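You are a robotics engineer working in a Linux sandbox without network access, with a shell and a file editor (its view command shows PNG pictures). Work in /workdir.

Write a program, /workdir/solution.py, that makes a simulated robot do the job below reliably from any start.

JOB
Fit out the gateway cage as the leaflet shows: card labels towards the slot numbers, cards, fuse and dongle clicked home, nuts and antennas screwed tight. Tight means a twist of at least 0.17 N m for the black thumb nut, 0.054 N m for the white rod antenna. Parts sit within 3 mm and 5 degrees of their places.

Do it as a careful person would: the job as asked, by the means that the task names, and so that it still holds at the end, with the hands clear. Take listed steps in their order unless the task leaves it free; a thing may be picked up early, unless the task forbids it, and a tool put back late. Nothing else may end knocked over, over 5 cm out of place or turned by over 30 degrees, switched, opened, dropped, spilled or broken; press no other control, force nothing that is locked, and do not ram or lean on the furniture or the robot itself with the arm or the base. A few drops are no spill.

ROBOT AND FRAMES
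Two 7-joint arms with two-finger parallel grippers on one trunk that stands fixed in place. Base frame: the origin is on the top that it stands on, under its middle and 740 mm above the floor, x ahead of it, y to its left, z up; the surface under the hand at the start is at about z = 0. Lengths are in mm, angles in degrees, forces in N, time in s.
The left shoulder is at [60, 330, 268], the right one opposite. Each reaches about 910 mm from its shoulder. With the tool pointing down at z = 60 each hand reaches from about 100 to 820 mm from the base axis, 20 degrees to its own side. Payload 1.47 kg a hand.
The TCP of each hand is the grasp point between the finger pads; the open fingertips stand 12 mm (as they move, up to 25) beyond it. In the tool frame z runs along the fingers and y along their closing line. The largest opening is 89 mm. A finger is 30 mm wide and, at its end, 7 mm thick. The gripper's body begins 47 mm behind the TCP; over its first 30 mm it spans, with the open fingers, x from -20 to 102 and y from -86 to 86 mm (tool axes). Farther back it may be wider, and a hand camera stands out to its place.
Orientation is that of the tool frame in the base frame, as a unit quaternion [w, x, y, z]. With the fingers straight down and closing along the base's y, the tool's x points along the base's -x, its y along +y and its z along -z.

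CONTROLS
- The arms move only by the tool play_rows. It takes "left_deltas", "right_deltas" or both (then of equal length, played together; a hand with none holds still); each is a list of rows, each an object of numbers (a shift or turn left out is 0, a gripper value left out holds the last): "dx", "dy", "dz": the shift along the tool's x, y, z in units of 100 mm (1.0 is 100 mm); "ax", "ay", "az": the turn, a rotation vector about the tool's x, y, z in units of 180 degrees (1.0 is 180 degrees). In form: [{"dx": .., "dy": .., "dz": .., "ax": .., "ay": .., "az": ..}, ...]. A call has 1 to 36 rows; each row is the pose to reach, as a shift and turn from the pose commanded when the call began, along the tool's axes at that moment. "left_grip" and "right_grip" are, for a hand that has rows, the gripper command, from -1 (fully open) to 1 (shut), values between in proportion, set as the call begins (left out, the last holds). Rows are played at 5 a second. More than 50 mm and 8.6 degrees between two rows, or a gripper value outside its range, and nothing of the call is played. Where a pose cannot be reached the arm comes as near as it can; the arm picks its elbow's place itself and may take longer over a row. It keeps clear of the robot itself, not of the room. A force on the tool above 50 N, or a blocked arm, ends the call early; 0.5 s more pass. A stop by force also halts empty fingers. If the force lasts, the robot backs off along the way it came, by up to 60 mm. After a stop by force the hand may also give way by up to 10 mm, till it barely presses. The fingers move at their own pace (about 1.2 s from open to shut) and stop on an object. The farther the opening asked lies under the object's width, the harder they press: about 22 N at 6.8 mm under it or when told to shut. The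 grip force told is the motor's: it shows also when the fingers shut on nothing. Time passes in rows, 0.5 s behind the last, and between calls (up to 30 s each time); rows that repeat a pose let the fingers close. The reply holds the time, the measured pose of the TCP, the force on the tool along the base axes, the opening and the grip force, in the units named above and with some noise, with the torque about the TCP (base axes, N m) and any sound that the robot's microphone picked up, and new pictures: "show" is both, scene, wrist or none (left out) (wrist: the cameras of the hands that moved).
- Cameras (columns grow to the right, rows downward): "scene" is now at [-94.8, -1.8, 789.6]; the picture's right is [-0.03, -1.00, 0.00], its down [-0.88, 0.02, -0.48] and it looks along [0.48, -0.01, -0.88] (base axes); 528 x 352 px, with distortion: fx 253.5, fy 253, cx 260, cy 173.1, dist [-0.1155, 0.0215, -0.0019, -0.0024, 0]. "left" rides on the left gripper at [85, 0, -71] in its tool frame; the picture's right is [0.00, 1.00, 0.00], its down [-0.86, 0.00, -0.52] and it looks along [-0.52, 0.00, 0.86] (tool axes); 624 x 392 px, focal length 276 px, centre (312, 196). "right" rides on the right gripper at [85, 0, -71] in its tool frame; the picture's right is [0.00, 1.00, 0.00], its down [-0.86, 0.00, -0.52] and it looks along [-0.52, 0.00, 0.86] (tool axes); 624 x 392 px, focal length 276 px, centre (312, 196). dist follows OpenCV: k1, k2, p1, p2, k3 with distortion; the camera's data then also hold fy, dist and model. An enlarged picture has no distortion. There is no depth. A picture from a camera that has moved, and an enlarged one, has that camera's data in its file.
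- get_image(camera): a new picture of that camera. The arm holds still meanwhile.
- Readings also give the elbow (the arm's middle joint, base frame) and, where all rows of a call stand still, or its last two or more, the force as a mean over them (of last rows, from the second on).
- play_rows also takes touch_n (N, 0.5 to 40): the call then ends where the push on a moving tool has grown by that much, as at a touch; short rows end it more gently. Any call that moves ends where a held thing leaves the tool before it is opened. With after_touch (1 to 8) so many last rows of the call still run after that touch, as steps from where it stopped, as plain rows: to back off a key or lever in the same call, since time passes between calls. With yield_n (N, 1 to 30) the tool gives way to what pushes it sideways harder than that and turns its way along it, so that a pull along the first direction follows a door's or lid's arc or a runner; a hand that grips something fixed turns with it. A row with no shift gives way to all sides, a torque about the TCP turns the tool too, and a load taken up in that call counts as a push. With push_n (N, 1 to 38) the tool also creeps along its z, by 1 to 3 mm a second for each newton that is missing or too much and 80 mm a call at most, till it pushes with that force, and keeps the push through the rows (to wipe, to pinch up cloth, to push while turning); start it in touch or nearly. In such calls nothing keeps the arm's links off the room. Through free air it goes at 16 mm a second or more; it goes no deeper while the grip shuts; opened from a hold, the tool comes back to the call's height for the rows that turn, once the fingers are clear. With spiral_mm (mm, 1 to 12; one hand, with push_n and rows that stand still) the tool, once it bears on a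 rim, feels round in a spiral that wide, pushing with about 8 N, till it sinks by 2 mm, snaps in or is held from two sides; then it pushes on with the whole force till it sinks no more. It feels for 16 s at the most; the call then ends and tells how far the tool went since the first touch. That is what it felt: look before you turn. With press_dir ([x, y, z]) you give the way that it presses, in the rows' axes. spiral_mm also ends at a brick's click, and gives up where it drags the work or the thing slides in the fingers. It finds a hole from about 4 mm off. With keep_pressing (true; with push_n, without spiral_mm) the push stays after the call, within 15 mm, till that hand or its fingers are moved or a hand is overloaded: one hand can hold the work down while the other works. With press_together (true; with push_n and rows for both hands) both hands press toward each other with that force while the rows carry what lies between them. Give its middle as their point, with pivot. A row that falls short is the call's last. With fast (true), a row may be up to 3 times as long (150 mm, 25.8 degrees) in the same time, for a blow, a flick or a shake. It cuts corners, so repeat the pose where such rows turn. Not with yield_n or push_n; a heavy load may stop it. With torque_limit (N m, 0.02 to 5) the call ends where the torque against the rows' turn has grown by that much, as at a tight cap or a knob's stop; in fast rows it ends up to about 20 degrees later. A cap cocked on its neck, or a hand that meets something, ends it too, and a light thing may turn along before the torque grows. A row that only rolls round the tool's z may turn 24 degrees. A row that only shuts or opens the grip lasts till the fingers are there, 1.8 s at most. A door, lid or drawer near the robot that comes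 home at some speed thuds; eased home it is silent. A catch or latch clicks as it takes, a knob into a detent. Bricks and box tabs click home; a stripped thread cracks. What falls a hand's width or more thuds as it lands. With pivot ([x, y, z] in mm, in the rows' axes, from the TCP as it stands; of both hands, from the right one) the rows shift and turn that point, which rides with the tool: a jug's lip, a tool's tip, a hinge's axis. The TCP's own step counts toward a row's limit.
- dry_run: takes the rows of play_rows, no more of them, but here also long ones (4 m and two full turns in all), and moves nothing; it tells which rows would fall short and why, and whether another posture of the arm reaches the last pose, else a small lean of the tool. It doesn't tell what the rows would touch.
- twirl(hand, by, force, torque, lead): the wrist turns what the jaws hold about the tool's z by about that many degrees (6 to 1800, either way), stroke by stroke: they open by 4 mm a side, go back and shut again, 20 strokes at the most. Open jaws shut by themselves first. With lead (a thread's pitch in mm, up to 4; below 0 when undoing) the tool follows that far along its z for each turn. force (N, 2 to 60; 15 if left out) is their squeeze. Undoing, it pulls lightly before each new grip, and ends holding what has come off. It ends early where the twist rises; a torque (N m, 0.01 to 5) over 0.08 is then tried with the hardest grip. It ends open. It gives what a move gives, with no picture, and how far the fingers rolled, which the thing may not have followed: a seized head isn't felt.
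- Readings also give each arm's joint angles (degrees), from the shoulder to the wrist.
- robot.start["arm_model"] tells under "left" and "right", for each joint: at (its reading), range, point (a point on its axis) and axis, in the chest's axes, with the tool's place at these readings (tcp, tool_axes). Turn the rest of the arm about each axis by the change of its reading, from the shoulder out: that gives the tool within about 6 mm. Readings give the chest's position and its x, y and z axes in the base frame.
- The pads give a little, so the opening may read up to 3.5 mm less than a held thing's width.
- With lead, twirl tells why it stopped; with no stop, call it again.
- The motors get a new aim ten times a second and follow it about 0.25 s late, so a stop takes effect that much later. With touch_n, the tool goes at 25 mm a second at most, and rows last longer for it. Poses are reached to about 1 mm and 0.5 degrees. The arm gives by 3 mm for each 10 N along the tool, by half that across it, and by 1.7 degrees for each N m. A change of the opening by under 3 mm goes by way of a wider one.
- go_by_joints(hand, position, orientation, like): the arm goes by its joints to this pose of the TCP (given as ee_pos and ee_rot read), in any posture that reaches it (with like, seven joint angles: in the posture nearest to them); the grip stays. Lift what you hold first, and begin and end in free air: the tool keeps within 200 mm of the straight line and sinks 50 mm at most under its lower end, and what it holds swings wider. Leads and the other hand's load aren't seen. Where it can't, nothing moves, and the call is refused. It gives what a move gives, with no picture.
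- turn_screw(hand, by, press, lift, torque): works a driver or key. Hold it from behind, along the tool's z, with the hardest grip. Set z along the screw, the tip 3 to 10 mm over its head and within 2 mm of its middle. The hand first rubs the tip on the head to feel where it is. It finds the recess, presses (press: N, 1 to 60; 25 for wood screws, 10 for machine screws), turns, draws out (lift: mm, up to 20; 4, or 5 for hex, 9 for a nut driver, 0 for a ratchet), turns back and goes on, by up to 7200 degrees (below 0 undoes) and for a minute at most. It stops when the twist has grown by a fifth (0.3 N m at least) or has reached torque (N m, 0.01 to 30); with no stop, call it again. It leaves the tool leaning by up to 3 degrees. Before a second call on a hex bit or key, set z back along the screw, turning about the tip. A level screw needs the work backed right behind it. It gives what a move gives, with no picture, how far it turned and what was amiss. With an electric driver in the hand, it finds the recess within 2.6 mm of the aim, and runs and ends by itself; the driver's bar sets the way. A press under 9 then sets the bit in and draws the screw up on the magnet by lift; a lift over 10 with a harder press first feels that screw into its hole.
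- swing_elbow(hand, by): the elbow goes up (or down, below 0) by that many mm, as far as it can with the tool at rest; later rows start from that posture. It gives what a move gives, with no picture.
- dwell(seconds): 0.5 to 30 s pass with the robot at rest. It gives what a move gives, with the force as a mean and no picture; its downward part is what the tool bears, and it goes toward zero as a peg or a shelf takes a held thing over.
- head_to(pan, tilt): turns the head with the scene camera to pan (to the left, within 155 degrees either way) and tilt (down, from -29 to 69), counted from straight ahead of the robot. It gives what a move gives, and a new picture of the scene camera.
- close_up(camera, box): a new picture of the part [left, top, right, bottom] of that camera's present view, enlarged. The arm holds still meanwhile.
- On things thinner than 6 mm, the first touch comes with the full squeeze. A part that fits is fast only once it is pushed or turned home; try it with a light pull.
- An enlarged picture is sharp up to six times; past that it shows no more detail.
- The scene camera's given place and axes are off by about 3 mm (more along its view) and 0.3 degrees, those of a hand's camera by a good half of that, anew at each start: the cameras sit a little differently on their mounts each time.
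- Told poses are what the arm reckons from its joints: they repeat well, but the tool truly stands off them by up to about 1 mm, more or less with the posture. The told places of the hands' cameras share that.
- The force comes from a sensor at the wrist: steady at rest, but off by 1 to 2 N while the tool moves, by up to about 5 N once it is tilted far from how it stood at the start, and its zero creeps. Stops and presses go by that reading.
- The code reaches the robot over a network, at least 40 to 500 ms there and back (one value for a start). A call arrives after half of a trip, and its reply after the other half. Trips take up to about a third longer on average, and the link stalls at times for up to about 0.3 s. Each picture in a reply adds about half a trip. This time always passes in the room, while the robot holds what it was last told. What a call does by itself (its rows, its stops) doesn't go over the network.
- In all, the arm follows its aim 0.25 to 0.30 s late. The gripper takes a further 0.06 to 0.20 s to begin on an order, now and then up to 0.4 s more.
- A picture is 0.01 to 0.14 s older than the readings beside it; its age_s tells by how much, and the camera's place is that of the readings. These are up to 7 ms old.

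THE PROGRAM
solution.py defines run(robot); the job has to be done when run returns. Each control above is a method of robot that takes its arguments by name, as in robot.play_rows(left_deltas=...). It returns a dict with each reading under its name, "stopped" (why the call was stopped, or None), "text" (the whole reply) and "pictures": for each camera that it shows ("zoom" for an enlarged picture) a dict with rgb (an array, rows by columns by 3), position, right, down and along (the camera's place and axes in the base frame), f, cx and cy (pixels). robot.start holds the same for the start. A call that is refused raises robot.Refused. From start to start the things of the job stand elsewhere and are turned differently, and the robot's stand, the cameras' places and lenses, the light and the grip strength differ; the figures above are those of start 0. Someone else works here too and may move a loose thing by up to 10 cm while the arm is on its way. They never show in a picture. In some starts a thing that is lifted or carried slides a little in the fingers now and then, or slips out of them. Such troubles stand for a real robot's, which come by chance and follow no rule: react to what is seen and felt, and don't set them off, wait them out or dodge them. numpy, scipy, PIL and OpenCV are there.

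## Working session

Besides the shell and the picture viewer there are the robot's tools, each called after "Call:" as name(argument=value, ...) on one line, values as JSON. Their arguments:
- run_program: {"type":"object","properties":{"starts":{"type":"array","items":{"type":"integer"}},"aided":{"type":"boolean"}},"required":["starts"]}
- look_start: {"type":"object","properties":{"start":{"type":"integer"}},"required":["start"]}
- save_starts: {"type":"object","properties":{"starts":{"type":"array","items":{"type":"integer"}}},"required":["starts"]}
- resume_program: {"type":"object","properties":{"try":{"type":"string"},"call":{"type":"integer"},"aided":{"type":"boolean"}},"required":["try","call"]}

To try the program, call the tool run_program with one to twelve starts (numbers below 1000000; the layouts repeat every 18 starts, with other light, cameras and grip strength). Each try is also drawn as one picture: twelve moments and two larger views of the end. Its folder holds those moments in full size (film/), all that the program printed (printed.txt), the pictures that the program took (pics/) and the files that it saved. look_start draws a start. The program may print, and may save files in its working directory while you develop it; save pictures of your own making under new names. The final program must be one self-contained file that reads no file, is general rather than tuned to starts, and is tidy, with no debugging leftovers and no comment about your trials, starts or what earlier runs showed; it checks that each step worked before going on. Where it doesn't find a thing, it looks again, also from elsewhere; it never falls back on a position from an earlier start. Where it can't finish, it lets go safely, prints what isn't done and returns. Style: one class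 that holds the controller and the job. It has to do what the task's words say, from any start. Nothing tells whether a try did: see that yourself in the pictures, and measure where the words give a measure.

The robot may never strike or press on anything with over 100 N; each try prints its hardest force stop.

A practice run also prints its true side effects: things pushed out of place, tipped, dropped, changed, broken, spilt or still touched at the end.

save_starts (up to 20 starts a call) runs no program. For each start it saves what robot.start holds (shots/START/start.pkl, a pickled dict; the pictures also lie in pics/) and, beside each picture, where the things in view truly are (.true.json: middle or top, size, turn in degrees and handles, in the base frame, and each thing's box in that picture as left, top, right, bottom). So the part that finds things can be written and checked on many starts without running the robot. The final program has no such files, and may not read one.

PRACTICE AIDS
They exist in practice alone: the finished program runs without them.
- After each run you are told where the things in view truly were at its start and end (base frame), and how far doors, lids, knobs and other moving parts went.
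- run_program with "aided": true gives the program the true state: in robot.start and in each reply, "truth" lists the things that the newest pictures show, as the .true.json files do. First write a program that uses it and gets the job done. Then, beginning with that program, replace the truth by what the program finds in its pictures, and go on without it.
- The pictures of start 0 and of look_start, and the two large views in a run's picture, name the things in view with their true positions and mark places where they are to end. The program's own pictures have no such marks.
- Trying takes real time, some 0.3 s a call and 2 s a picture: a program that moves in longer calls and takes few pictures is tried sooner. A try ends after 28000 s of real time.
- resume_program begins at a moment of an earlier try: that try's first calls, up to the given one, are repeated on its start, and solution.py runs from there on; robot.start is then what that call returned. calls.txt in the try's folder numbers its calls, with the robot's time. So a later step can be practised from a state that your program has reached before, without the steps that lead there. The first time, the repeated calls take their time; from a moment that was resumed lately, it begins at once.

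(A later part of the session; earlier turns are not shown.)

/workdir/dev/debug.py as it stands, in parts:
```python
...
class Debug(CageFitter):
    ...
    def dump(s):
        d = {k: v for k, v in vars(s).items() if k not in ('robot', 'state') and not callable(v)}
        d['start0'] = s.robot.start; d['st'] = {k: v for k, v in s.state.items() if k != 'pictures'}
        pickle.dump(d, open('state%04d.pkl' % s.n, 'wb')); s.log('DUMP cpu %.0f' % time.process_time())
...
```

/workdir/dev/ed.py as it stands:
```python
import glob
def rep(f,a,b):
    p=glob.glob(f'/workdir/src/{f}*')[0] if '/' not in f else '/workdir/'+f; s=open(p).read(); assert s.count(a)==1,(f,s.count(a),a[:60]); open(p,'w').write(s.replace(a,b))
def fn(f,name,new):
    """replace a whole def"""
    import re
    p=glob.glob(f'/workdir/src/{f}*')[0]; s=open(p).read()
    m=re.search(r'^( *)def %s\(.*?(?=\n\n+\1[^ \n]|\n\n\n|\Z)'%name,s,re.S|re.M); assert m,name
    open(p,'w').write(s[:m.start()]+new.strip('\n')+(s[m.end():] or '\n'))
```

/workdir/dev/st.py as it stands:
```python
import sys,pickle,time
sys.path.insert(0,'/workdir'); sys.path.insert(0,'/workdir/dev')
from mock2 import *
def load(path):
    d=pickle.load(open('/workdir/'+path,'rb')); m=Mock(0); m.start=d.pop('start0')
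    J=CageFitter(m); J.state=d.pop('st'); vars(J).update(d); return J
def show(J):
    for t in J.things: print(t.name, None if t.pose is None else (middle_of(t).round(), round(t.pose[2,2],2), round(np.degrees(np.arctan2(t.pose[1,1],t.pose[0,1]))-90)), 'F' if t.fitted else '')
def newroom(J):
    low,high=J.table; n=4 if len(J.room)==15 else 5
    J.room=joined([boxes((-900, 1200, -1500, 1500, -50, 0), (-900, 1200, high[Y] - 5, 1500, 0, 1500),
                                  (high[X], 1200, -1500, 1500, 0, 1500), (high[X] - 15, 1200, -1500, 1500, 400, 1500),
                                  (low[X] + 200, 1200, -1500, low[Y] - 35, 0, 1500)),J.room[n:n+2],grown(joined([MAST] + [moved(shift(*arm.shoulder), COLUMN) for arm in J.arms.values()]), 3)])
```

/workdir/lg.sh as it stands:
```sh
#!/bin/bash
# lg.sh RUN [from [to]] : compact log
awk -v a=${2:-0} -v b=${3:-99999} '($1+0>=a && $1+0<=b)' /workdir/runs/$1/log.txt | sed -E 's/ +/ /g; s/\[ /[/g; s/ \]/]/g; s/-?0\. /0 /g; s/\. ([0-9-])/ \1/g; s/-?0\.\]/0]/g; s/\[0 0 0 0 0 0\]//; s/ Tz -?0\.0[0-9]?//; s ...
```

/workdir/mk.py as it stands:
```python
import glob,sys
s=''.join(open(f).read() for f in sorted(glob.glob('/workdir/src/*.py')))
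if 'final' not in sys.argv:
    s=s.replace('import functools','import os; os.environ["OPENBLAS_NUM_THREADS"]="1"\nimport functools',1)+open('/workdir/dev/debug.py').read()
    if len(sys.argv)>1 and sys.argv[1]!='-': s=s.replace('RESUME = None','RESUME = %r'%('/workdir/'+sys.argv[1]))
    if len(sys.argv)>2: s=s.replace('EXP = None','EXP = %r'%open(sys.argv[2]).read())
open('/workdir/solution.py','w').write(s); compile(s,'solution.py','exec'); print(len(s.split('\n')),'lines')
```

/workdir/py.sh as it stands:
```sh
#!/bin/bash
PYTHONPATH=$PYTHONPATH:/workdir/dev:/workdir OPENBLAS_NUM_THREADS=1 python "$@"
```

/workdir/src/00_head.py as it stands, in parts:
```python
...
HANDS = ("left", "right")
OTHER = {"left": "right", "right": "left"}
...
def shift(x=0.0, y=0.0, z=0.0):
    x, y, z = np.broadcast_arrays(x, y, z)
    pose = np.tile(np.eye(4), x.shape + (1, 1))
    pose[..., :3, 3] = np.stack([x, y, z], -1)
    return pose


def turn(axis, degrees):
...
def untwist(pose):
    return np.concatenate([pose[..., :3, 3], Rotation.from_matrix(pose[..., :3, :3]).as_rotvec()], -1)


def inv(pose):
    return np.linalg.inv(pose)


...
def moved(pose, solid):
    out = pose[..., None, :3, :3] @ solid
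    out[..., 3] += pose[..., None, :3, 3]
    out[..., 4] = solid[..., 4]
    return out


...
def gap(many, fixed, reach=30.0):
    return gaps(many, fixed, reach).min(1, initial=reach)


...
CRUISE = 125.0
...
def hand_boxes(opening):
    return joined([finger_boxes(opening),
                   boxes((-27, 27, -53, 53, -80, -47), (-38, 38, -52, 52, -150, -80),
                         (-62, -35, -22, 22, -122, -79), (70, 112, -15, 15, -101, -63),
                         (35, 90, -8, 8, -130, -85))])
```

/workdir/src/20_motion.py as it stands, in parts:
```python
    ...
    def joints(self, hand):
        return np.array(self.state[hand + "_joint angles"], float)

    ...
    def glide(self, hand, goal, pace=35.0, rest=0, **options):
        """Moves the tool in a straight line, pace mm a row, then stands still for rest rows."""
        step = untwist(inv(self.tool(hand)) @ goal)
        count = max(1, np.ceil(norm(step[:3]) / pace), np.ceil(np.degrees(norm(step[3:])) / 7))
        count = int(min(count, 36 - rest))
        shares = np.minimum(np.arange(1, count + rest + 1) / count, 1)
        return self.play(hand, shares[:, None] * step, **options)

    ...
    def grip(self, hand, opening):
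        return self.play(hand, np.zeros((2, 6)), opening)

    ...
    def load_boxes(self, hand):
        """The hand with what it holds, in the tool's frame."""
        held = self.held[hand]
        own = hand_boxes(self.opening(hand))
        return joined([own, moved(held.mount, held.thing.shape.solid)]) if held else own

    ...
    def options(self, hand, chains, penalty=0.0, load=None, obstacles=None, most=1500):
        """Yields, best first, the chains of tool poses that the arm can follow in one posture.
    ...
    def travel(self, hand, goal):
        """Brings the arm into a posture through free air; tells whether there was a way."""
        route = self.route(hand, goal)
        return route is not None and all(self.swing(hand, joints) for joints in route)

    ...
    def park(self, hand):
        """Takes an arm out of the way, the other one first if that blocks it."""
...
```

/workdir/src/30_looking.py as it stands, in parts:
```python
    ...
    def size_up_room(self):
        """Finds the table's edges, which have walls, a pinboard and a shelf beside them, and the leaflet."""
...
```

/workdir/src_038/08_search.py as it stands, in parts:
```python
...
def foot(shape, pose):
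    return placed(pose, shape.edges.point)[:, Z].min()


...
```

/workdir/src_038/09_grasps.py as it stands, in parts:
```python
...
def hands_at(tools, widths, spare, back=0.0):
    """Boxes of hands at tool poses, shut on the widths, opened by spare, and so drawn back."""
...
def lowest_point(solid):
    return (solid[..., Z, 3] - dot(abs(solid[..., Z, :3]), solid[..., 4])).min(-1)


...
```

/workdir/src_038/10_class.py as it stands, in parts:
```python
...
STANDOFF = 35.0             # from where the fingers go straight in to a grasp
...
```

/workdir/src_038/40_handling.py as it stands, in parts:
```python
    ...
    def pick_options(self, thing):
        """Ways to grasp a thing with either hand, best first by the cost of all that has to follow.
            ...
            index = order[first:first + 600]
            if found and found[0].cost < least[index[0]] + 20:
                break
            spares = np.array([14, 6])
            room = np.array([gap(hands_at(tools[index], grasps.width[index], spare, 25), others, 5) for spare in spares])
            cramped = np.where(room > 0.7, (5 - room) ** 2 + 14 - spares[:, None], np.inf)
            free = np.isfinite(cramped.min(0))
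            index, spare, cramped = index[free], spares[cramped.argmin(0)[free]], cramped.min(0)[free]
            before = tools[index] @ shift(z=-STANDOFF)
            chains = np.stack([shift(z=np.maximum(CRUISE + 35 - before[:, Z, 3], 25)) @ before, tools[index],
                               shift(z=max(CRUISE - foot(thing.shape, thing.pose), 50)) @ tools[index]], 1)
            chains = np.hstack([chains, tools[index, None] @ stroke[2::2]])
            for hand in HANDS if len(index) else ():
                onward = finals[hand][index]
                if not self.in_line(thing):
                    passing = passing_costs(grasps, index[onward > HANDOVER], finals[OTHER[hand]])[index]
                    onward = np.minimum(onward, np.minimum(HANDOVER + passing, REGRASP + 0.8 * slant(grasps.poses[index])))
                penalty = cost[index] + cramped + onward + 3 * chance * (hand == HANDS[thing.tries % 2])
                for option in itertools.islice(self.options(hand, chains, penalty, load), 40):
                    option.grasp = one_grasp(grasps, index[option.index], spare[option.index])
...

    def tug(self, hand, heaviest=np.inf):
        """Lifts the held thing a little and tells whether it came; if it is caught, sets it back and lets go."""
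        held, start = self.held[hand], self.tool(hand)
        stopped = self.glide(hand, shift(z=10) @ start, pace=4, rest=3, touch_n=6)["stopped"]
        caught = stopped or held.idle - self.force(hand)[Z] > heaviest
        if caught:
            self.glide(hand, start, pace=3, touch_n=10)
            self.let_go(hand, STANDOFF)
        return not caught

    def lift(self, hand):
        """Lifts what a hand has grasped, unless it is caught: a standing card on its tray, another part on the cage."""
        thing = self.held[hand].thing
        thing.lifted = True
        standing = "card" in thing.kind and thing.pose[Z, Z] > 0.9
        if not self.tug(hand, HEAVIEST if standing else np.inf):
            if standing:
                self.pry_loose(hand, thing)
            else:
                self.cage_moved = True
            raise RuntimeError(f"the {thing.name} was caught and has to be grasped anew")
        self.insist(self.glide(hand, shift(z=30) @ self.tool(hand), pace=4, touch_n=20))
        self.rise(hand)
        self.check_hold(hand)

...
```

View /workdir/v/b.png

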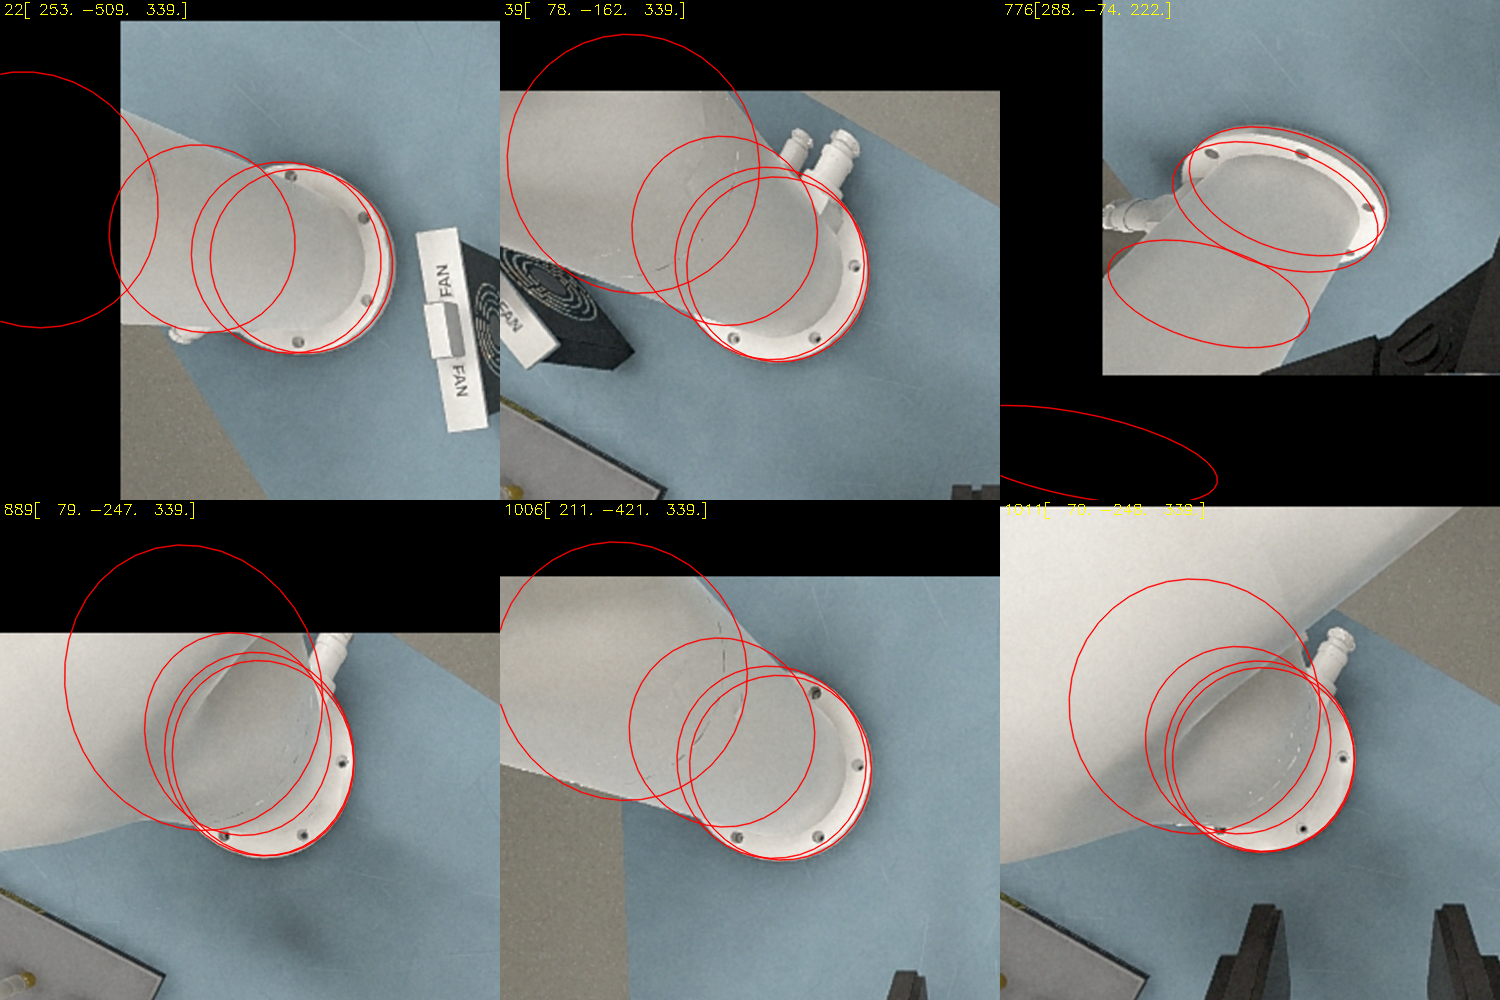

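```bash
cd /workdir; cat > dev/e1.py <<'E'
from ed import *
rep('40','''    def tug(self, hand, heaviest=np.inf):''','''    def way_up(self, hand, height):
        """The tool's pose when lifted: straight up, or back along itself if that keeps clearer of the room."""
        tool, heights = self.tool(hand), np.append(np.arange(0, CRUISE, 15), height)
        ways = shift(z=heights) @ tool, tool @ shift(z=heights / tool[Z, Z])
        return max(ways, key=lambda way: gap(moved(way, self.load_boxes(hand)), self.room[1:], 1).min())[-1]

    def tug(self, hand, heaviest=np.inf):''')
rep('40','''self.glide(hand, shift(z=10) @ start, pace=4, rest=3, touch_n=6)''','''self.glide(hand, self.way_up(hand, 10), pace=4, rest=3, touch_n=6)''')
rep('40','''self.glide(hand, shift(z=30) @ self.tool(hand), pace=4, touch_n=20)''','''self.glide(hand, self.way_up(hand, 30), pace=4, touch_n=20)''')
rep('40','''            before = tools[index] @ shift(z=-STANDOFF)
''','''            before = tools[index] @ shift(z=-STANDOFF)
            for way_down in shift(z=[20, 50, 80]) if len(index) else ():
                cramped += (2 - gap(hands_at(way_down @ before, grasps.width[index], 10), self.room, 2)) ** 2
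''')
E
./py.sh dev/e1.py; python mk.py; cat > dev/t35.py <<'E'
from st import *
J=load('runs/038_start135/state1089.pkl'); newroom(J)
kind=sys.argv[1]; lying=len(sys.argv)>2
t=[t for t in J.things if t.kind==kind and not t.fitted][0]; t.tries=1
for x in J.trays: x.pose=None
rng=np.random.default_rng(0)
for x in (150,125,100,75,50,25,0,-25):
    row=''
    for y in range(0,480,25):
        P=turn(Z,rng.uniform(0,360))@turn(Y,90*lying)@shift(*-t.shape.centre)
        t.pose=shift(x,y,-foot(t.shape,P))@P
        if gap(moved(t.pose,t.shape.opaque)[None],J.room[1:])[0]<-2: row+='  ###'; continue
        O=J.pick_options(t); row+='%5s'%(O[0].hand[0]+'%.0f'%O[0].cost if O else '.')
    print('%4d'%x,row,flush=True)
E
time (./py.sh dev/t35.py nut > /tmp/a.txt & ./py.sh dev/t35.py fuse l > /tmp/b.txt; wait); cat /tmp/a.txt /tmp/b.txt
```

```text
2093 lines
 150   l33  l47  l56  r63  r62  r61  r62  r86  r86  r86  r86  r86  r87  r87  r87  r91  r88 r106 r112 l119
 125   l47  l62  r75  r63  r62  r62  r62  r86  r87  r87  r91 r109  ###  ###  ###    . r123 l146 l123 l130
 100   l85  l86  r86  r86  r86  r86  r86  r88 r105 r105 r114  ###  ###  ###  ###  ###    .    . l152 l145
  75  l124 r113  r96  r92  r88  r92  r96 r105 l126 l157    .  ###  ###  ###  ###  ###  ###    .    . l182
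  50   ###  ### r126 r108 l103 l105 r106 l113 l130 l157    .  ###  ###  ###  ###  ###  ###    .    .    .
  25   ###  ###  ### l140 l113 l111 l110 l121 l140 l151    .  ###  ###  ###  ###  ###  ###    . l205 l170
   0   ###  ###  ###    . l134 l127 l130 l134 l139 l156    .    .  ###  ###  ###  ###    .    . l145 l173
 -25   ###  ###  ### l342 l125 l119 l129 l132 l136 l141 l151    .  ###  ###  ###  ###    .    . l139 l145
 150  r112 r110 r105 r103 r102 r101 r100 r128 r103 r285 r128 r285 r291 r287    . r318 r292    . l376    .
 125  r287 r284 r104 r102 r102 r101 r118 r118 l355    .    .    .  ###  ###  ###    . l384    . l322 l187
 100  r131    . r130 r128 r128 l181 r128 l360 l329 r321    .  ###  ###  ###  ###  ###    .    .    .    .
  75     .    . r303 r130 r137 l166 l168 r289    .    .    .  ###  ###  ###  ###  ###  ###    .    .    .
  50   ###  ###    .    . l185 l163 l167 r293 l361    .    .  ###  ###  ###  ###  ###  ###    .    .    .
  25   ###  ###  ###    .    . l167 r179 l319 l372    .    .  ###  ###  ###  ###  ###  ###    .    .    .
   0   ###  ###  ###    .    . l391 r310 l391 l204 l375    .    .  ###  ###  ###  ###    .    .    .    .
 -25   ###  ###  ###    . l119 l358 l375 l375 l163    .    .    .  ###  ###  ###  ###    .    .    .    .
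real	7m42.795s
user	13m11.344s
sys	0m25.056s
```

```bash
cd /workdir; W=190 ./lg.sh 038_start83 716 890 | grep -v "go_b" | head -70
```

```text
716 1104 JUDGE green card of slot 5 1 merit 0.79 score 0.92 n 229 at [292 25.7 54.5] up 1.00 fc 20 moved [0.5 0.2 0.5 -0.1 -0.8 -0.1]
716 1104 SAY the green card of slot 5 is fitted
716 1104 DUMP cpu 127
716 1104 PART lock bar
725 1118 JUDGE lock bar 2 merit 0.33 score 0.69 n 379 at [203 275.7 21.] up 1.00 fc 0 moved [-1 -11.5 3.8 -2 0.2 0.2]
725 1118 PICK lock bar 0
725 1118 SAY there was no way to grasp the lock bar
725 1118 DUMP cpu 129
725 1118 PART lock bar
731 1126 JUDGE lock bar 2 merit 0.37 score 0.75 n 332 at [203.8 274.1 22.6] up 1.00 fc 0 moved [1.6 1 1.6 4.3 -0.2 0.2]
731 1126 PICK lock bar 0
731 1126 SAY there was no way to grasp the lock bar
731 1126 DUMP cpu 130
731 1126 PART lock bar
737 1134 JUDGE lock bar 2 merit 0.37 score 0.78 n 516 at [202.8 273.9 20.7] up 1.00 fc 0 moved [0.1 -1.3 -1.8 -3.6 0.9 -0.3]
737 1134 PICK lock bar 0
737 1134 SAY there was no way to grasp the lock bar
737 1134 DUMP cpu 131
737 1134 PART lock bar
832 1246 JUDGE cage 40 merit 0.65 score 0.71 n 17891 at [247.3 27.5 52.6] up 1.00 fc 0 moved [0 0.1 0.3 0 0 0]
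832 1246 JUDGE tray 40 merit 0.70 score 0.75 n 6917 at [305.9 274.2 18.] up 1.00 fc 20 moved [0 0.2 0.2 0.1 0 0]
832 1246 JUDGE tray 40 merit 0.65 score 0.70 n 8919 at [306.2 -294.4 17.6] up 1.00 fc 20 moved [0.2 0.4 0.2 0.1 0.1 0.1]
838 1281 JUDGE lock bar 2 merit 0.77 score 0.78 n 766 at [201 274.4 18.8] up 0.02 fc 0 moved [0.1 0.2 -0.4 5.3 0 -0.1]
846 1305 JUDGE antenna of slot 7 2 merit 0.83 score 0.88 n 356 at [236.7 -265.1 35.3] up 1.00 fc 0 moved [0 -0.3 -1.5 0.2 -0.2 0]
853 1319 JUDGE lock bar 2 merit 0.82 score 0.83 n 803 at [200.9 274.3 18.4] up -0.01 fc 0 moved [-0.1 -0.3 -0.1 1.6 0.1 -0.2]
853 1319 PICK lock bar 80 right cost 103 w 8.6 22.6 [0 -4.9 4.3] [0 -1 0] [76.7 42.2 0 88.6 0.5 49.5 -14.]
855 1324 r  {g0.49} @ [262.3 -423.6 665.4] F [-0.3 -0.7 -0.5] w 21.9 0.0 | [stops so far: 1, the hardest at 65 N]
858 1333 r [0.3 1.8 87.4 0.1 0.2 -0.1] {touch_n: 8} @ [202.2 274.5 72.2] F [0.2 -0.2 0.2] w 21.9 0.2 | [stops so far: 1, the hardest at 65 N]
860 1334 JUDGE lock bar 3 merit 0.78 score 0.81 n 1026 at [200.6 274.1 18.] up 0.00 fc 0 moved [-0.2 -0.5 -0.3 -0.5 -0.1 0.2]
860 1334 JUDGE lock bar 1 merit 0.71 score 0.86 n 224 at [200.5 274.2 19.4] up 0.00 fc 0 moved [0.1 1.4 -0.1 -0.1 -0.1 0.3]
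861 1335 r [-0.7 -1.8 6.7 -0.8 0.4 0.4] {touch_n: 8} @ [201 274.1 66.4] F [0.3 -0.5 0.1] w 21.9 0.0 | [stops so far: 1, the hardest at 65 N]
862 1338 r [-0.3 -0.6 27.6 0 -0.1 0] {touch_n: 5} @ [200 273.6 37.8] F [0.2 -0.4 0.2] w 21.9 0.0 | [stops so far: 1, the hardest at 65 N]
863 1339 r [0.5 0.5 -1 0.1 0 0.1]  @ [200.9 274.1 38.8] F [-0.1 -0.6 0.3] w 21.9 0.1 | [stops so far: 1, the hardest at 65 N]
864 1340 r  {g1.0} @ [200.8 274.4 39.1] F [-0.1 0.6 0.1] w 9.2 28.2 | [stops so far: 1, the hardest at 65 N]
865 1342 r [0.1 0 -10 0 0 0] {touch_n: 6} @ [200.5 273.8 48.9] F [0.1 -0.3 -0.6] w 8.9 27.7 | [stops so far: 1, the hardest at 65 N]
866 1345 r [0.2 0.1 -30 0 0 0] {touch_n: 20} @ [200.7 274.3 79.2] F [0.3 -0.3 -0.7] w 8.9 27.7 | [stops so far: 1, the hardest at 65 N]
867 1347 SAY the lock bar slipped out of the fingers
867 1347 DUMP cpu 181
867 1347 PART lock bar
878 1363 JUDGE lock bar 2 merit 0.00 score 0.54 n 784 at [196.2 271.3 15.1] up -0.45 fc 0 moved [-2.8 2.1 -3.9 26.7 0.1 -0.1]
```

```bash
cd /workdir; W=190 ./lg.sh 038_start101 655 690 | grep -v "go_b"; echo; W=190 ./lg.sh 038_start101 1085 1330 | grep -v "go_b" | grep -v "JUDGE \(cage\|tray\)" | head -70
```

```text
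655 1053 l [-0.1 12.8 -83.2 0 0 0]  @ [385.7 -109.9 162.7] F [-0.2 0.6 -0.6] w 2.5 24.5
657 1054 HOLD green card of slot 5 score 0.96 n 193 fc 20 [-0.1 0.1 -0.2 0.6 0.1 0.5]
660 1063 r  {g0.10} @ [263.6 -424.2 664.8] F [0.1 0 0.2] w 39.6 0.0
664 1069 HOLD green card of slot 5 score 0.97 n 199 fc 20 [-0.4 -0.1 0.3 -0.5 4.6 -0.1]
665 1072 r [-3 0.4 15.1 0 -0.7 -4.7] {touch_n: 8} @ [394.1 -278.7 192.5] F [1 0.6 0.7] w 39.6 0.1 Tz 0.14
667 1073 JUDGE green card of slot 5 2 merit 0.79 score 0.90 n 304 at [315.5 -237.9 172.3] up 0.19 fc 20 moved [-2 0.5 -0.1 -0.4 -1.8 0.5]
667 1073 JUDGE green card of slot 5 1 merit 0.90 score 0.96 n 175 at [315.3 -238.3 171.2] up 0.21 fc 20 moved [-0.4 -0.1 -0.1 0.7 1.7 -0.7]
668 1075 r [-2.1 -0.4 7.9 0.5 0.3 0.2] {touch_n: 8} @ [386.9 -276.6 188.7] F [1.3 0.4 0.5] w 39.6 0.0 Tz 0.13
669 1077 r [0.3 0.6 26.8 -0.2 -0.1 0.4] {touch_n: 5} @ [364.4 -263.4 184.1] F [1.4 0.6 0.5] w 39.6 0.1 Tz 0.17
670 1078 r [-1 -0.4 0.4 -0.3 -0.2 -0.1]  @ [364.2 -264.1 182.7] F [0.7 0.6 0.5] w 39.6 0.1 Tz 0.13
671 1080 r  {g1.0} @ [364.1 -264.1 182.6] F [0.9 0.5 0.6] w 29.9 27.6 Tz 0.15
672 1081 l  {g0.76} @ [360.3 -200.3 190] F [-0.4 -2.1 0.8] w 10.1 0.0
673 1083 l [0 0 -60 0 0 0]  @ [360.3 -173.9 244.3] F [-0.5 -2.4 0.5] w 10.1 0.1
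676 1087 HOLD green card of slot 5 score 0.97 n 414 fc 20 [0.6 0.3 -1.2 0.2 -0.1 -0.5]
676 1087 SAY there is no way to the seat of the green card of slot 5
688 1114 r [-78 0.6 86.4 0 0 0] {touch_n: 5} @ [447.4 319.6 82.1] F [0.3 -0.1 0.3] w 29.9 27.9
689 1116 r [-15.6 0.4 17.9 0 0 -0.1] {touch_n: 3} @ [447.7 319.6 73.] F [-0.1 -0.2 2.2] w 29.9 27.6 | row 9 (right hand): TOUCH 
690 1118 r  {g0.14} @ [447.7 319.6 73.1] F [0.3 0 1.1] w 38.2 0.0

1085 2016 r [0 0 0 0 0 3.]  @ [357.6 -25.5 118.1] F [1.2 0 0.1] w 22.3 27.8 Tz 0.27
1086 2017 r [0 0 0 0 0 3.]  @ [357.7 -25.5 118.1] F [1 0.3 -0.4] w 22.3 27.6 Tz 0.31
1087 2018 r  {g0.28} @ [357.6 -25.5 118.] F [0.1 0 -0.1] w 31.7 0.0
1088 2020 r [0 0 -25 0 0 0]  @ [358.1 -25.1 142.8] F [0.2 -0.5 0] w 31.7 0.0
1090 2021 JUDGE nut 2 1 merit 0.79 score 0.86 n 110 at [358 -26 98.1] up 1.00 fc 0 moved [-0.6 -0.1 0 -0.6 -0.4 0]
1090 2021 SAY the nut 2 is fitted
1090 2021 DUMP cpu 163
1090 2021 PART fuse
1105 2044 JUDGE fuse 2 merit 0.87 score 0.91 n 210 at [29.4 -222.5 17.5] up 1.00 fc 0 moved [-0.2 -1.2 -2.2 -1.9 1.1 0]
1105 2044 PICK fuse 160 right cost 97 w 14 28 [2.7 0.7 18.2] [0.5 0.1 -0.9] [75.1 13.8 -20 157.9 -152.6 -40.1 -0.1]
1106 2055 r  {g0.37} @ [-97.4 -184.1 183.] F [-0.3 0.1 0.7] w 28.1 0.1
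1107 2057 r  {g0.37} @ [-97.4 -184.1 183.] F [-0.4 0.1 0.8] w 28.1 0.1
1108 2059 r  {g0.37} @ [-97.4 -184.1 183.] F [-0.4 0.2 0.8] w 28.1 0.1
1109 2061 r  {g0.37} @ [-97.4 -184.1 183.] F [-0.3 0.3 0.8] w 28.1 0.1
1110 2063 r  {g0.37} @ [-97.4 -184.1 183.] F [-0.5 0.2 0.7] w 28.1 0.1
1111 2064 r  {g0.37} @ [-97.4 -184.1 183.] F [-0.2 0 0.7] w 28.1 0.1
1112 2067 r  {g0.55} @ [-97.4 -184 182.9] F [-0.4 0.2 0.7] w 20.2 0.1
1113 2069 r  {g0.37} @ [-97.4 -184 182.9] F [-0.4 0.1 0.6] w 28.1 0.0
1114 2070 r  {g0.37} @ [-97.4 -184 182.9] F [-0.4 0.1 0.8] w 28.1 0.1
1115 2072 r  {g0.37} @ [-97.4 -184 182.9] F [-0.5 0.1 0.6] w 28.1 0.1
1115 2072 SAY there was no way to grasp the fuse
1115 2072 DUMP cpu 181
1115 2072 PART fuse
1129 2099 JUDGE fuse 2 merit 0.80 score 0.84 n 213 at [29.2 -222.5 17.8] up 1.00 fc 0 moved [0.3 -0.1 0.3 -0.1 -0.2 0]
1129 2099 PICK fuse 160 right cost 98 w 14 28 [2.7 0.7 18.2] [0.5 0.1 -0.9] [74.9 13.9 -20 157.9 -152.5 -40.2 -0.4]
1131 2113 r  {g0.37} @ [262.4 -423.6 664.4] F [-0.1 0 0] w 28.1 0.0
1145 2134 r [-45.3 -0.3 77.4 0 0.1 0.1] {touch_n: 8} @ [53 -209.8 70.3] F [0.2 0 0] w 28.1 0.1
1147 2136 JUDGE fuse 3 merit 0.77 score 0.80 n 278 at [29.3 -222.5 17.8] up 1.00 fc 0 moved [-0.1 0.1 0 0.2 0 0]
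1147 2136 JUDGE fuse 1 merit 0.85 score 1.00 n 63 at [30.2 -222 17.7] up 1.00 fc 0 moved [-1 -0.2 -0.1 0.1 0 0]
1148 2137 r [-1.1 0.2 7.5 0.3 0 0.2] {touch_n: 8} @ [50.8 -210.7 63.2] F [-0.3 -0.1 -0.2] w 28.1 0.0
1149 2140 r [0.6 0.1 27.2 -0.2 0.2 -0.1] {touch_n: 5} @ [42.2 -215.1 48.2] F [0.1 0 -0.6] w 28.1 0.1 | ["right hand out of reach, approached as far as the arm can: row 8 (row 8: the arm woul
1150 2141 r [0 0 -35 0 0 0]  @ [57.9 -206.6 78.4] F [-0.2 0.3 -0.2] w 28.1 0.1
1150 2141 SAY the fingers didnt get round the fuse
1151 2143 r [38.1 -0.4 -65.2 0 0 0]  @ [58 -207 153.5] F [0 0.4 -0.4] w 28.1 0.1
1151 2143 DUMP cpu 198
1151 2143 PART fuse
1161 2158 JUDGE fuse 2 merit 0.81 score 0.85 n 211 at [29.4 -222.9 17.3] up 1.00 fc 0 moved [1 0.7 -0.4 0.1 -0.2 0]
1161 2158 PICK fuse 412 right cost 134 w 14 28 [2.7 0.7 18.2] [0.5 0.1 -0.9] [38.5 14.9 20 156.2 -164 -37.5 -164.6]
1162 2171 r  {g0.37} @ [190.8 -252.3 150.6] F [0.6 0.7 -0.2] w 28.1 0.1 Tz 0.11
1168 2184 r [45.6 -0.2 77.9 0 -0.1 -0.2] {touch_n: 8} @ [53.3 -210.2 69.7] F [0.1 0.2 -0.1] w 28.1 0.0
1170 2185 JUDGE fuse 3 merit 0.85 score 0.87 n 320 at [29.4 -222.7 17.4] up 1.00 fc 0 moved [0 -0.2 0.1 -0.2 0 0]
1170 2185 JUDGE fuse 1 merit 0.86 score 0.95 n 110 at [29.7 -222.4 17.5] up 1.00 fc 0 moved [-0.4 -0.2 0.2 0 0.2 0]
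1171 2187 r [0.4 -0.6 7.6 0.2 0.1 -0.3] {touch_n: 8} @ [49.6 -211 62.5] F [0 0.3 -0.1] w 28.1 0.0
1172 2189 r [0 0.4 26.5 0.1 0.4 0.4] {touch_n: 5} @ [42.6 -215.3 48.1] F [0 -0.2 -0.1] w 28.1 0.0 | ["right hand out of reach, approached as far as the arm can: row 7 (row 7: the arm would m
1173 2190 r [0 0 -35 0 0 0]  @ [58.3 -207 78.8] F [-0.2 0.2 -0.1] w 28.1 0.1
1173 2190 SAY the fingers didnt get round the fuse
1174 2192 r [-37.3 -0.4 -65.1 0 0 0]  @ [58.1 -207.1 153.8] F [-0.2 0 -0.5] w 28.1 0.0
1174 2192 DUMP cpu 211
1174 2192 PART fuse
1300 2388 JUDGE fuse 2 merit 0.76 score 0.80 n 213 at [29.5 -222 17.7] up 1.00 fc 0 moved [1 -0.3 -0.8 -0.3 -1 0]
1300 2388 PICK fuse 163 right cost 86 w 14 28 [-6.9 6.9 22.2] [-0.4 0.4 -0.9] [50.1 15.1 20 153.7 -168 -40 -165.6]
1301 2398 r  {g0.37} @ [-89.2 -242.8 173.8] F [-0.3 0 0.5] w 28.1 0.0
1302 2399 r  {g0.37} @ [-89.2 -242.8 173.8] F [-0.2 0.1 0.6] w 28.1 0.1
1304 2407 r [44.5 -0.4 79.3 0 -0.2 -0.1] {touch_n: 8} @ [-0.2 -205 69.2] F [-0.4 -0.1 0.3] w 28.1 0.1
1306 2408 JUDGE fuse 3 merit 0.81 score 0.84 n 321 at [29.4 -222.1 17.9] up 1.00 fc 0 moved [-0.2 0 0.3 -0.1 0.2 0]
1306 2408 JUDGE fuse 1 merit 0.87 score 0.95 n 108 at [29.3 -222.1 18.1] up 1.00 fc 0 moved [0 0 0.1 -0.2 0 0]
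1307 2410 r [1 -0.1 7.4 0.1 -0.2 0.1] {touch_n: 8} @ [2 -207 62.1] F [-0.3 0.1 0.7] w 28.1 0.1
1308 2412 r [0.2 0.6 26.8 0 0.3 0.1] {touch_n: 5} @ [13.7 -212.3 38.6] F [0 -0.3 0.5] w 28.1 0.1
1309 2413 r [-0.6 -0.7 0.1 -0.2 -0.2 -0.3]  @ [13.8 -213.7 38.9] F [-0.3 -0.1 0.2] w 28.1 0.1
1310 2415 r  {g1.0} @ [13.8 -213.6 38.9] F [-0.2 0 0.4] w 14.0 28.4
1311 2417 r [-4.9 0 -8.7 0 0 0] {touch_n: 6} @ [13.3 -213.2 48.7] F [-0.6 -0.2 0] w 14.0 27.9
1312 2419 r [-14.8 0 -26.1 0 0 0] {touch_n: 20} @ [13.3 -213.6 78.7] F [0 -0.3 0.4] w 14.0 28.3
1313 2421 r [-41.5 0 -72.9 0 0 0]  @ [13.4 -213.7 162.8] F [-0.3 -0.2 0.3] w 14.0 28.1
1315 2423 HOLD fuse score 0.97 n 66 fc 0 [-0.2 0 -0.3 -0.3 -0.2 0.2]
1315 2423 SAY there is no way to the seat of the fuse
1326 2451 r [56.4 0.5 99.4 0 0 0] {touch_n: 5} @ [351.8 -139.9 47.4] F [0 0 -0.1] w 14.0 27.8
1327 2453 r [12.1 0.4 22.1 -0.1 0.1 0] {touch_n: 3} @ [351.2 -139.8 38.4] F [0.5 -0.2 0.4] w 14.0 27.8 | row 8 (right hand): TOUCH 
1328 2455 r  {g0.50} @ [351.2 -139.8 38.4] F [0.4 0.5 -0.1] w 21.6 0.1
1329 2456 r [0 0 -35 0 0 0]  @ [366 -148.9 69.] F [0 -0.1 0] w 21.6 0.1
1330 2458 r [-42 -0.3 -73.9 0 0 0]  @ [365.8 -148.8 154.] F [0 -0.1 -0.1] w 21.6 0.1
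```

```bash
cd /workdir; grep -h "out of reach" runs/0[23]*/log.txt | sed -E 's/.*\(row [0-9]+: //; s/\).*//' | sed -E 's/[0-9]+/N/g' | sort | uniq -c | sort -rn | cut -c1-220 | head; grep "out of reach" runs/0[23]*/log.txt | grep "would m" | sed -E 's/\{.*\} @/@/; s/ F \[.*\(row/ (row/' | cut -c1-220 | head -30;  W=130 ./lg.sh 038_start101 1091 1145 | grep "go_b"
```

```text
     10 the arm would meet the other arm; short by N.N mm and N.N degrees
      7 the arm would meet the robot's body; short by N.N mm and N.N degrees
      7 the arm is stretched; short by N.N mm and N.N degrees
      2 joint N at its end (N is at the shoulder
runs/020_start1/log.txt:282 396  . play l [-92.    0.  117.4   0.6 179.8  -0.4] @ [ 238.3 -262.5   65.9] (row 2: the arm would meet the other arm; short by 3.0 mm and 3.0 degrees)']
runs/020_start1/log.txt:283 397  . play l [-99.5  -0.6  66.1   0.4 169.4   0.1] @ [ 236.8 -263.1   64.7] (row 2: the arm would meet the other arm; short by 3.0 mm and 5.0 degrees)']
runs/020_start1/log.txt:302 429  . play l [-101.2   -1.2  115.9    0.4  179.7    0.1] @ [ 243.7 -262.2   66.4] (row 2: the arm would meet the other arm; short by 3.0 mm and 3.0 degrees)']
runs/020_start1/log.txt:303 431  . play l [-108.9   -0.8   62.2    0.7  168.9    0.4] @ [ 241.3 -262.9   65.2] (row 2: the arm would meet the other arm; short by 4.0 mm and 5.0 degrees)']
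runs/020_start7/log.txt:335 598  . play r [ 0.3 -0.2 26.6 -0.1 -0.  -0.1] @ [165.9 249.2  49.6] (row 8: the arm would meet the robot's body; short by 4.0 mm and 0.0 degrees)"]
runs/020_start7/log.txt:355 641  . play r [ 0.3  0.9 26.4 -0.3  0.  -0. ] @ [165.3 249.6  50.3] (row 8: the arm would meet the robot's body; short by 4.0 mm and 0.0 degrees)"]
runs/032_start47/log.txt:990 1938  . play r [-0.8  0.4 26.8  0.1  0.1 -0.1] @ [  39.6 -216.4   44.9] (row 9: the arm would meet the robot's body; short by 4.0 mm and 0.0 degrees)"]
runs/032_start47/log.txt:1050 2075  . play l [-42.    0.8 -72.3   0.    0.   -0. ] @ [  71.8 -179.6  161.3] (row 6: the arm would meet the other arm; short by 5.0 mm and 0.0 degrees)']
runs/034_start65/log.txt:365 654  . play l [-22.1   1.2 -81.6   0.    0.   -0. ] @ [ 109.4 -173.3  130.8] (row 4: the arm would meet the other arm; short by 9.0 mm and 0.0 degrees)']
runs/034_start65/log.txt:923 1930  . play r [-0.   0.2 26.7 -0.3  0.1 -0.1] @ [  42.7 -215.2   49.1] (row 7: the arm would meet the robot's body; short by 5.0 mm and 0.0 degrees)"]
runs/034_start65/log.txt:941 1977  . play r [-0.3  0.5 27.6  0.2 -0.2  0.3] @ [  43.1 -216.1   49.2] (row 8: the arm would meet the robot's body; short by 5.0 mm and 0.0 degrees)"]
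runs/034_start65/log.txt:1144 2383  . play l [ -0.2  -0.6 -81.3  -0.    0.   -0. ] @ [ 245.5 -320.2  160.7] (row 6: the arm would meet the other arm; short by 15.0 mm and 0.0 degrees)', 'stops so far: 3']
runs/034_start65/log.txt:1147 2386  . play l [  0.1  -0.1 -15.1  -0.   -0.   -0. ] @ [ 245.6 -320.1  160.5] (row 1: the arm would meet the other arm; short by 8.0 mm and 0.0 degrees)', 'stops so far: 3']
runs/038_start101/log.txt:1149 2140  . play r [ 0.6  0.1 27.2 -0.2  0.2 -0.1] @ [  42.2 -215.1   48.2] (row 8: the arm would meet the robot's body; short by 4.0 mm and 0.0 degrees)"]
runs/038_start101/log.txt:1172 2189  . play r [-0.   0.4 26.5  0.1  0.4  0.4] @ [  42.6 -215.3   48.1] (row 7: the arm would meet the robot's body; short by 4.0 mm and 0.0 degrees)"]
runs/038_start103/log.txt:430 644  . play l [-41.5 -15.7 -71.6   0.    0.   -0. ] @ [ 122.4 -210.8  135.4] (row 5: the arm would meet the other arm; short by 16.0 mm and 0.0 degrees)']
runs/038_start83/log.txt:389 611  . play l [-22.    1.  -81.2   0.    0.   -0. ] @ [ 108.9 -173.7  131. ] (row 4: the arm would meet the other arm; short by 8.0 mm and 0.0 degrees)']
1091 2023 . go_b r [37 -7 14 132 3 67 80]  @ [278.9 -44.9 170.7] F [-0.2 -0.2 -0.6] w 31.7 0.1
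1092 2025 . go_b r [67 -12 3 138 8 92 122.]  @ [102.3 -111.2 183.5] F [0 0.1 0.4] w 31.7 0.1
1095 2030 . go_b r [67 -19 2 115 5 100 122.]  @ [148.4 -33.5 344.] F [0.1 0.2 -0.5] w 31.7 0.1
1096 2032 . go_b r [65 -22 3 104 4 104 121.]  @ [159.4 -27.5 435.2] F [0.5 0.4 -0.2] w 31.7 0.1
1097 2033 . go_b r [68 -26 0 92 2 108 122.]  @ [162.2 -45.4 526.5] F [-0.3 0.5 0.3] w 31.7 0.1
1098 2035 . go_b r [76 -38 2 102 0 103 122.]  @ [115.9 -67.8 527.9] F [0.4 -0.2 -0.1] w 31.7 0.1
1099 2036 . go_b r [74 -49 6 111 3 98 118.]  @ [76.9 -92.9 521.8] F [0.3 0.3 0] w 31.7 0.1
1100 2037 . go_b r [76 -62 9 121 4 92 115.]  @ [46.4 -118.6 508.3] F [0.4 0.2 -0.1] w 31.7 0.1
1101 2038 . go_b r [84 -73 10 131 1 87 116.]  @ [25.7 -140.7 491.4] F [0.3 -0.2 0.5] w 31.7 0.0
1102 2042 . go_b r [143 -19 6 127 -9 110 145.]  @ [-97.4 -184.3 293.4] F [-0.3 0 0.2] w 31.7 0.1
1103 2043 . go_b r [144 -13 4 140 -9 92 149.]  @ [-98.3 -183.6 182.8] F [-0.2 0.1 0.7] w 31.7 0.1
1116 2074 . go_b r [138 -3 17 136 -10 93 124.]  @ [-120.7 -196.2 163.1] F [-0.4 -0.1 0.7] w 28.1 0.0
1119 2082 . go_b l [7 -32 0 72 1 115 59.]  @ [281.4 298.4 665.1] F [-0.2 -0.8 0.7] w 31.7 0.1
1120 2085 . go_b r [137 -8 18 132 -10 101 121.]  @ [-120.8 -196.4 213.6] F [-0.3 -0.3 0.3] w 28.1 0.1
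1121 2087 . go_b r [113 -31 22 120 -6 104 101.]  @ [-107 -132.7 366.1] F [0.1 -0.2 -0.1] w 28.1 0.0
1122 2089 . go_b r [107 -49 17 108 -8 108 90]  @ [-52.4 -161.9 520.8] F [0.1 0.1 0.2] w 28.1 0.1
1123 2092 . go_b r [-25 -32 0 72 0 115 60]  @ [262.2 -424.3 664.4] F [0 -0.1 0.5] w 28.1 0.1
1124 2092 REFUSED go_by_joints [72 5 0 121 38 54 -6.] it found no way there; nothing moved
1125 2094 . go_b l [23 -22 0 83 10 100 42.]  @ [362.7 150.3 584.4] F [0.2 -2.1 1.3] w 31.7 0.2
1126 2096 . go_b l [39 -14 0 97 20 84 26.]  @ [348.9 -8.9 473.7] F [0.5 -2.4 1.2] w 31.7 0.0
1127 2098 . go_b l [69 4 3 121 38 54 -6.]  @ [123.8 -170.1 198.7] F [0.4 -1.5 0.8] w 31.7 0.2 Tz -0.14
1130 2111 . go_b l [8 -32 0 72 0 115 -6.]  @ [281.3 299.9 664.8] F [0 -1.2 1.2] w 31.7 0.2
1132 2115 . go_b r [-17 -30 -2 79 -14 100 55.]  @ [320 -485.4 665.4] F [-0.3 -0.1 0.3] w 28.1 0.0
1133 2116 . go_b r [-6 -28 -4 86 -29 84 50]  @ [387.5 -514.8 673.] F [-0.4 -0.3 0.5] w 28.1 0.1 Tz 0.13
1134 2117 . go_b r [2 -26 -5 93 -43 68 46.]  @ [462.8 -501.4 682.7] F [-0.3 0.1 1.] w 28.1 0.1 Tz 0.11
1135 2118 . go_b r [10 -24 -6 100 -58 52 40]  @ [536.6 -436.3 682.5] F [-0.1 0.5 1.6] w 28.1 0.1
1136 2120 . go_b r [16 -24 -9 102 -69 45 38.]  @ [555.2 -403.8 704.6] F [0 0.2 0.9] w 28.1 0.1
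1137 2121 . go_b r [22 -24 -12 103 -80 36 35.]  @ [570.4 -358.4 717.] F [0.6 0.8 1.4] w 28.1 0.2
1138 2122 . go_b r [29 -24 -16 104 -91 29 32.]  @ [578.7 -304.1 717.7] F [0.2 0.1 1.3] w 28.1 0.1
1139 2123 . go_b r [38 -24 -21 106 -103 22 30]  @ [579.4 -246.6 706.4] F [0.2 0.6 1.7] w 28.1 0.1
1140 2124 . go_b r [44 -24 -24 107 -114 14 28.]  @ [571.8 -187.6 681.1] F [-0.1 0.4 2.] w 28.1 0.1
1141 2126 . go_b r [51 -24 -28 108 -124 6 24.]  @ [556 -134.7 643.1] F [0.5 0.3 1.7] w 28.1 0.2
1142 2127 . go_b r [59 -25 -33 110 -137 -2 22.]  @ [532.3 -90.5 594.1] F [0.3 -0.3 1.9] w 28.1 0.0
1143 2128 . go_b r [65 -25 -36 112 -144 -9 16.]  @ [503.1 -58.8 537.8] F [0.3 0.4 1.5] w 28.1 0.1
1144 2130 . go_b r [78 -10 -19 152 -166 -64 23.]  @ [52.4 -210.1 159.9] F [-0.1 0.2 0.2] w 28.1 0.0
```

```bash
cd /workdir; cat > dev/x9.py <<'E'
s.size_up_room()
rng=np.random.default_rng(int(abs(s.tool('right')[1,3])*10)); R=[]
for h in HANDS: s.grip(h,28)
for h in HANDS[::-1]:
    s.park(OTHER[h]); n=0
    while n<45:
        c=np.array([[60,330,0],[60,-330,0],[0,0,0]][n%3],float)
        a=np.radians(rng.uniform(-110,110)); d=np.array([np.cos(a),np.sin(a),0])
        O=turn(Z,np.degrees(a)+rng.uniform(-90,90))@turn(Y,rng.choice([0,15,30,45]))@turn(X,180)@turn(Z,rng.choice([0,90,180,270]))
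        T=shift(*(c+np.arange(260,40,-2)[:,None]*d+[0,0,rng.uniform(28,70)]).T)@O
        g=gap(moved(T,hand_boxes(28)),s.room[7:],60)
        if g[0]<59 or lowest_point(moved(T[0],hand_boxes(28)))<0: continue
        T=T[np.argmax(g<55):][:35]
        up=shift(z=130-lowest_point(moved(T[0],hand_boxes(28))))
        o=next(s.options(h,np.array([[up@T[0],T[0],T[min(24,len(T)-1)]]])),None)
        if not o or o.cost>70 or not s.travel(h,o.joints[0]): continue
        n+=1
        st=untwist(inv(s.tool(h))@T)/[100,100,100,np.pi,np.pi,np.pi]
        r=s.robot.dry_run(**{h+'_deltas':[dict(zip(("dx","dy","dz","ax","ay","az"),x.tolist())) for x in st]})
        R.append((h,c,T,o.joints,r['text'])); pickle.dump(R,open('dry.pkl','wb'))
E
python mk.py - dev/x9.py
```

```text
2093 lines
```

Call:
run_program(starts=[11,9], aided=true)

```text
start 11: the program ran to its end; ended at 564 s after 341 calls; force stops 0; side effects: none; picture: runs/039_start11/film.png
truly, at the start (base frame, mm): gateway cage middle [247.0, 28.0, 51.0], turned -3.0 degrees; white dust filter middle [358.0, -371.0, 48.0], turned -90.0 degrees; fan cassette middle [387.0, -252.0, 48.0], turned 8.0 degrees; lock bar middle [214.0, 275.0, 16.0], turned -90.0 degrees; red supply card middle [358.0, 235.0, 48.0], turned -90.0 degrees; green input card middle [434.0, -123.0, 8.0], turned -80.0 degrees; yellow radio card middle [603.0, 275.0, 8.0], turned -33.0 degrees; black logic card middle [153.0, -164.0, 12.0], turned 136.0 degrees; green input card middle [455.0, 81.0, 8.0], turned 0.0 degrees; blue network card middle [281.0, 291.0, 44.0], turned -17.0 degrees; orange radio card middle [358.0, 274.0, 48.0], turned -90.0 degrees; black thumb nut middle [74.0, 146.0, 9.0], turned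 120.0 degrees; black thumb nut middle [148.0, 199.0, 9.0], turned -1.0 degrees; purple licence dongle middle [236.0, -320.0, 26.0], turned -90.0 degrees; white rod antenna middle [236.0, -215.0, 36.0], turned -90.0 degrees; white rod antenna middle [236.0, -265.0, 36.0], turned -90.0 degrees
truly, at the end (base frame, mm): gateway cage middle [247.0, 28.0, 51.0], turned -3.0 degrees; white dust filter middle [358.0, -371.0, 48.0], turned -90.0 degrees; fan cassette middle [387.0, -252.0, 48.0], turned 8.0 degrees; lock bar middle [214.0, 275.0, 16.0], turned -90.0 degrees; red supply card middle [358.0, 235.0, 48.0], turned -90.0 degrees; green input card middle [434.0, -123.0, 8.0], turned -80.0 degrees; yellow radio card middle [603.0, 275.0, 8.0], turned -33.0 degrees; black logic card middle [153.0, -164.0, 12.0], turned 136.0 degrees; green input card middle [455.0, 81.0, 8.0], turned 0.0 degrees; blue network card middle [281.0, 291.0, 44.0], turned -17.0 degrees; orange radio card middle [358.0, 274.0, 48.0], turned -90.0 degrees; black thumb nut middle [74.0, 146.0, 9.0], turned 120.0 degrees; black thumb nut middle [148.0, 199.0, 9.0], turned -1.0 degrees; purple licence dongle middle [236.0, -320.0, 26.0], turned -90.0 degrees; white rod antenna middle [236.0, -215.0, 36.0], turned -90.0 degrees; white rod antenna middle [236.0, -265.0, 36.0], turned -90.0 degrees

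start 9: the program ran to its end; ended at 570 s after 319 calls; force stops 0; side effects: none; picture: runs/039_start9/film.png
truly, at the start (base frame, mm): gateway cage middle [336.0, -160.0, 51.0], turned -90.0 degrees; white dust filter middle [408.0, -521.0, 48.0], turned -90.0 degrees; fan cassette middle [149.0, -439.0, 44.0], turned -22.0 degrees; lock bar middle [264.0, 125.0, 16.0], turned -90.0 degrees; red supply card middle [408.0, 84.0, 48.0], turned -91.0 degrees; green input card middle [453.0, -161.0, 8.0], turned 177.0 degrees; yellow radio card middle [492.0, 252.0, 49.0], turned -47.0 degrees; black logic card middle [217.0, -114.0, 8.0], turned -16.0 degrees; green input card middle [409.0, 164.0, 48.0], turned -91.0 degrees; blue network card middle [246.0, 35.0, 20.0], turned 180.0 degrees; orange radio card middle [626.0, 118.0, 8.0], turned -1.0 degrees; black thumb nut middle [316.0, 50.0, 13.0], turned 20.0 degrees; black thumb nut middle [160.0, 25.0, 9.0], turned 77.0 degrees; brown fuse carrier middle [419.0, -301.0, 17.0], turned 107.0 degrees; purple licence dongle middle [286.0, -470.0, 26.0], turned -90.0 degrees; white rod antenna middle [286.0, -365.0, 36.0], turned -90.0 degrees
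truly, at the end (base frame, mm): gateway cage middle [336.0, -160.0, 51.0], turned -90.0 degrees; white dust filter middle [408.0, -521.0, 48.0], turned -90.0 degrees; fan cassette middle [149.0, -439.0, 44.0], turned -22.0 degrees; lock bar middle [264.0, 125.0, 16.0], turned -90.0 degrees; red supply card middle [408.0, 84.0, 48.0], turned -91.0 degrees; green input card middle [453.0, -161.0, 8.0], turned 177.0 degrees; yellow radio card middle [492.0, 252.0, 49.0], turned -47.0 degrees; black logic card middle [217.0, -114.0, 8.0], turned -16.0 degrees; green input card middle [409.0, 164.0, 48.0], turned -91.0 degrees; blue network card middle [246.0, 35.0, 20.0], turned 180.0 degrees; orange radio card middle [626.0, 118.0, 8.0], turned -1.0 degrees; black thumb nut middle [316.0, 50.0, 13.0], turned 20.0 degrees; black thumb nut middle [160.0, 25.0, 9.0], turned 77.0 degrees; brown fuse carrier middle [419.0, -301.0, 17.0], turned 107.0 degrees; purple licence dongle middle [286.0, -470.0, 26.0], turned -90.0 degrees; white rod antenna middle [286.0, -365.0, 36.0], turned -90.0 degrees
```

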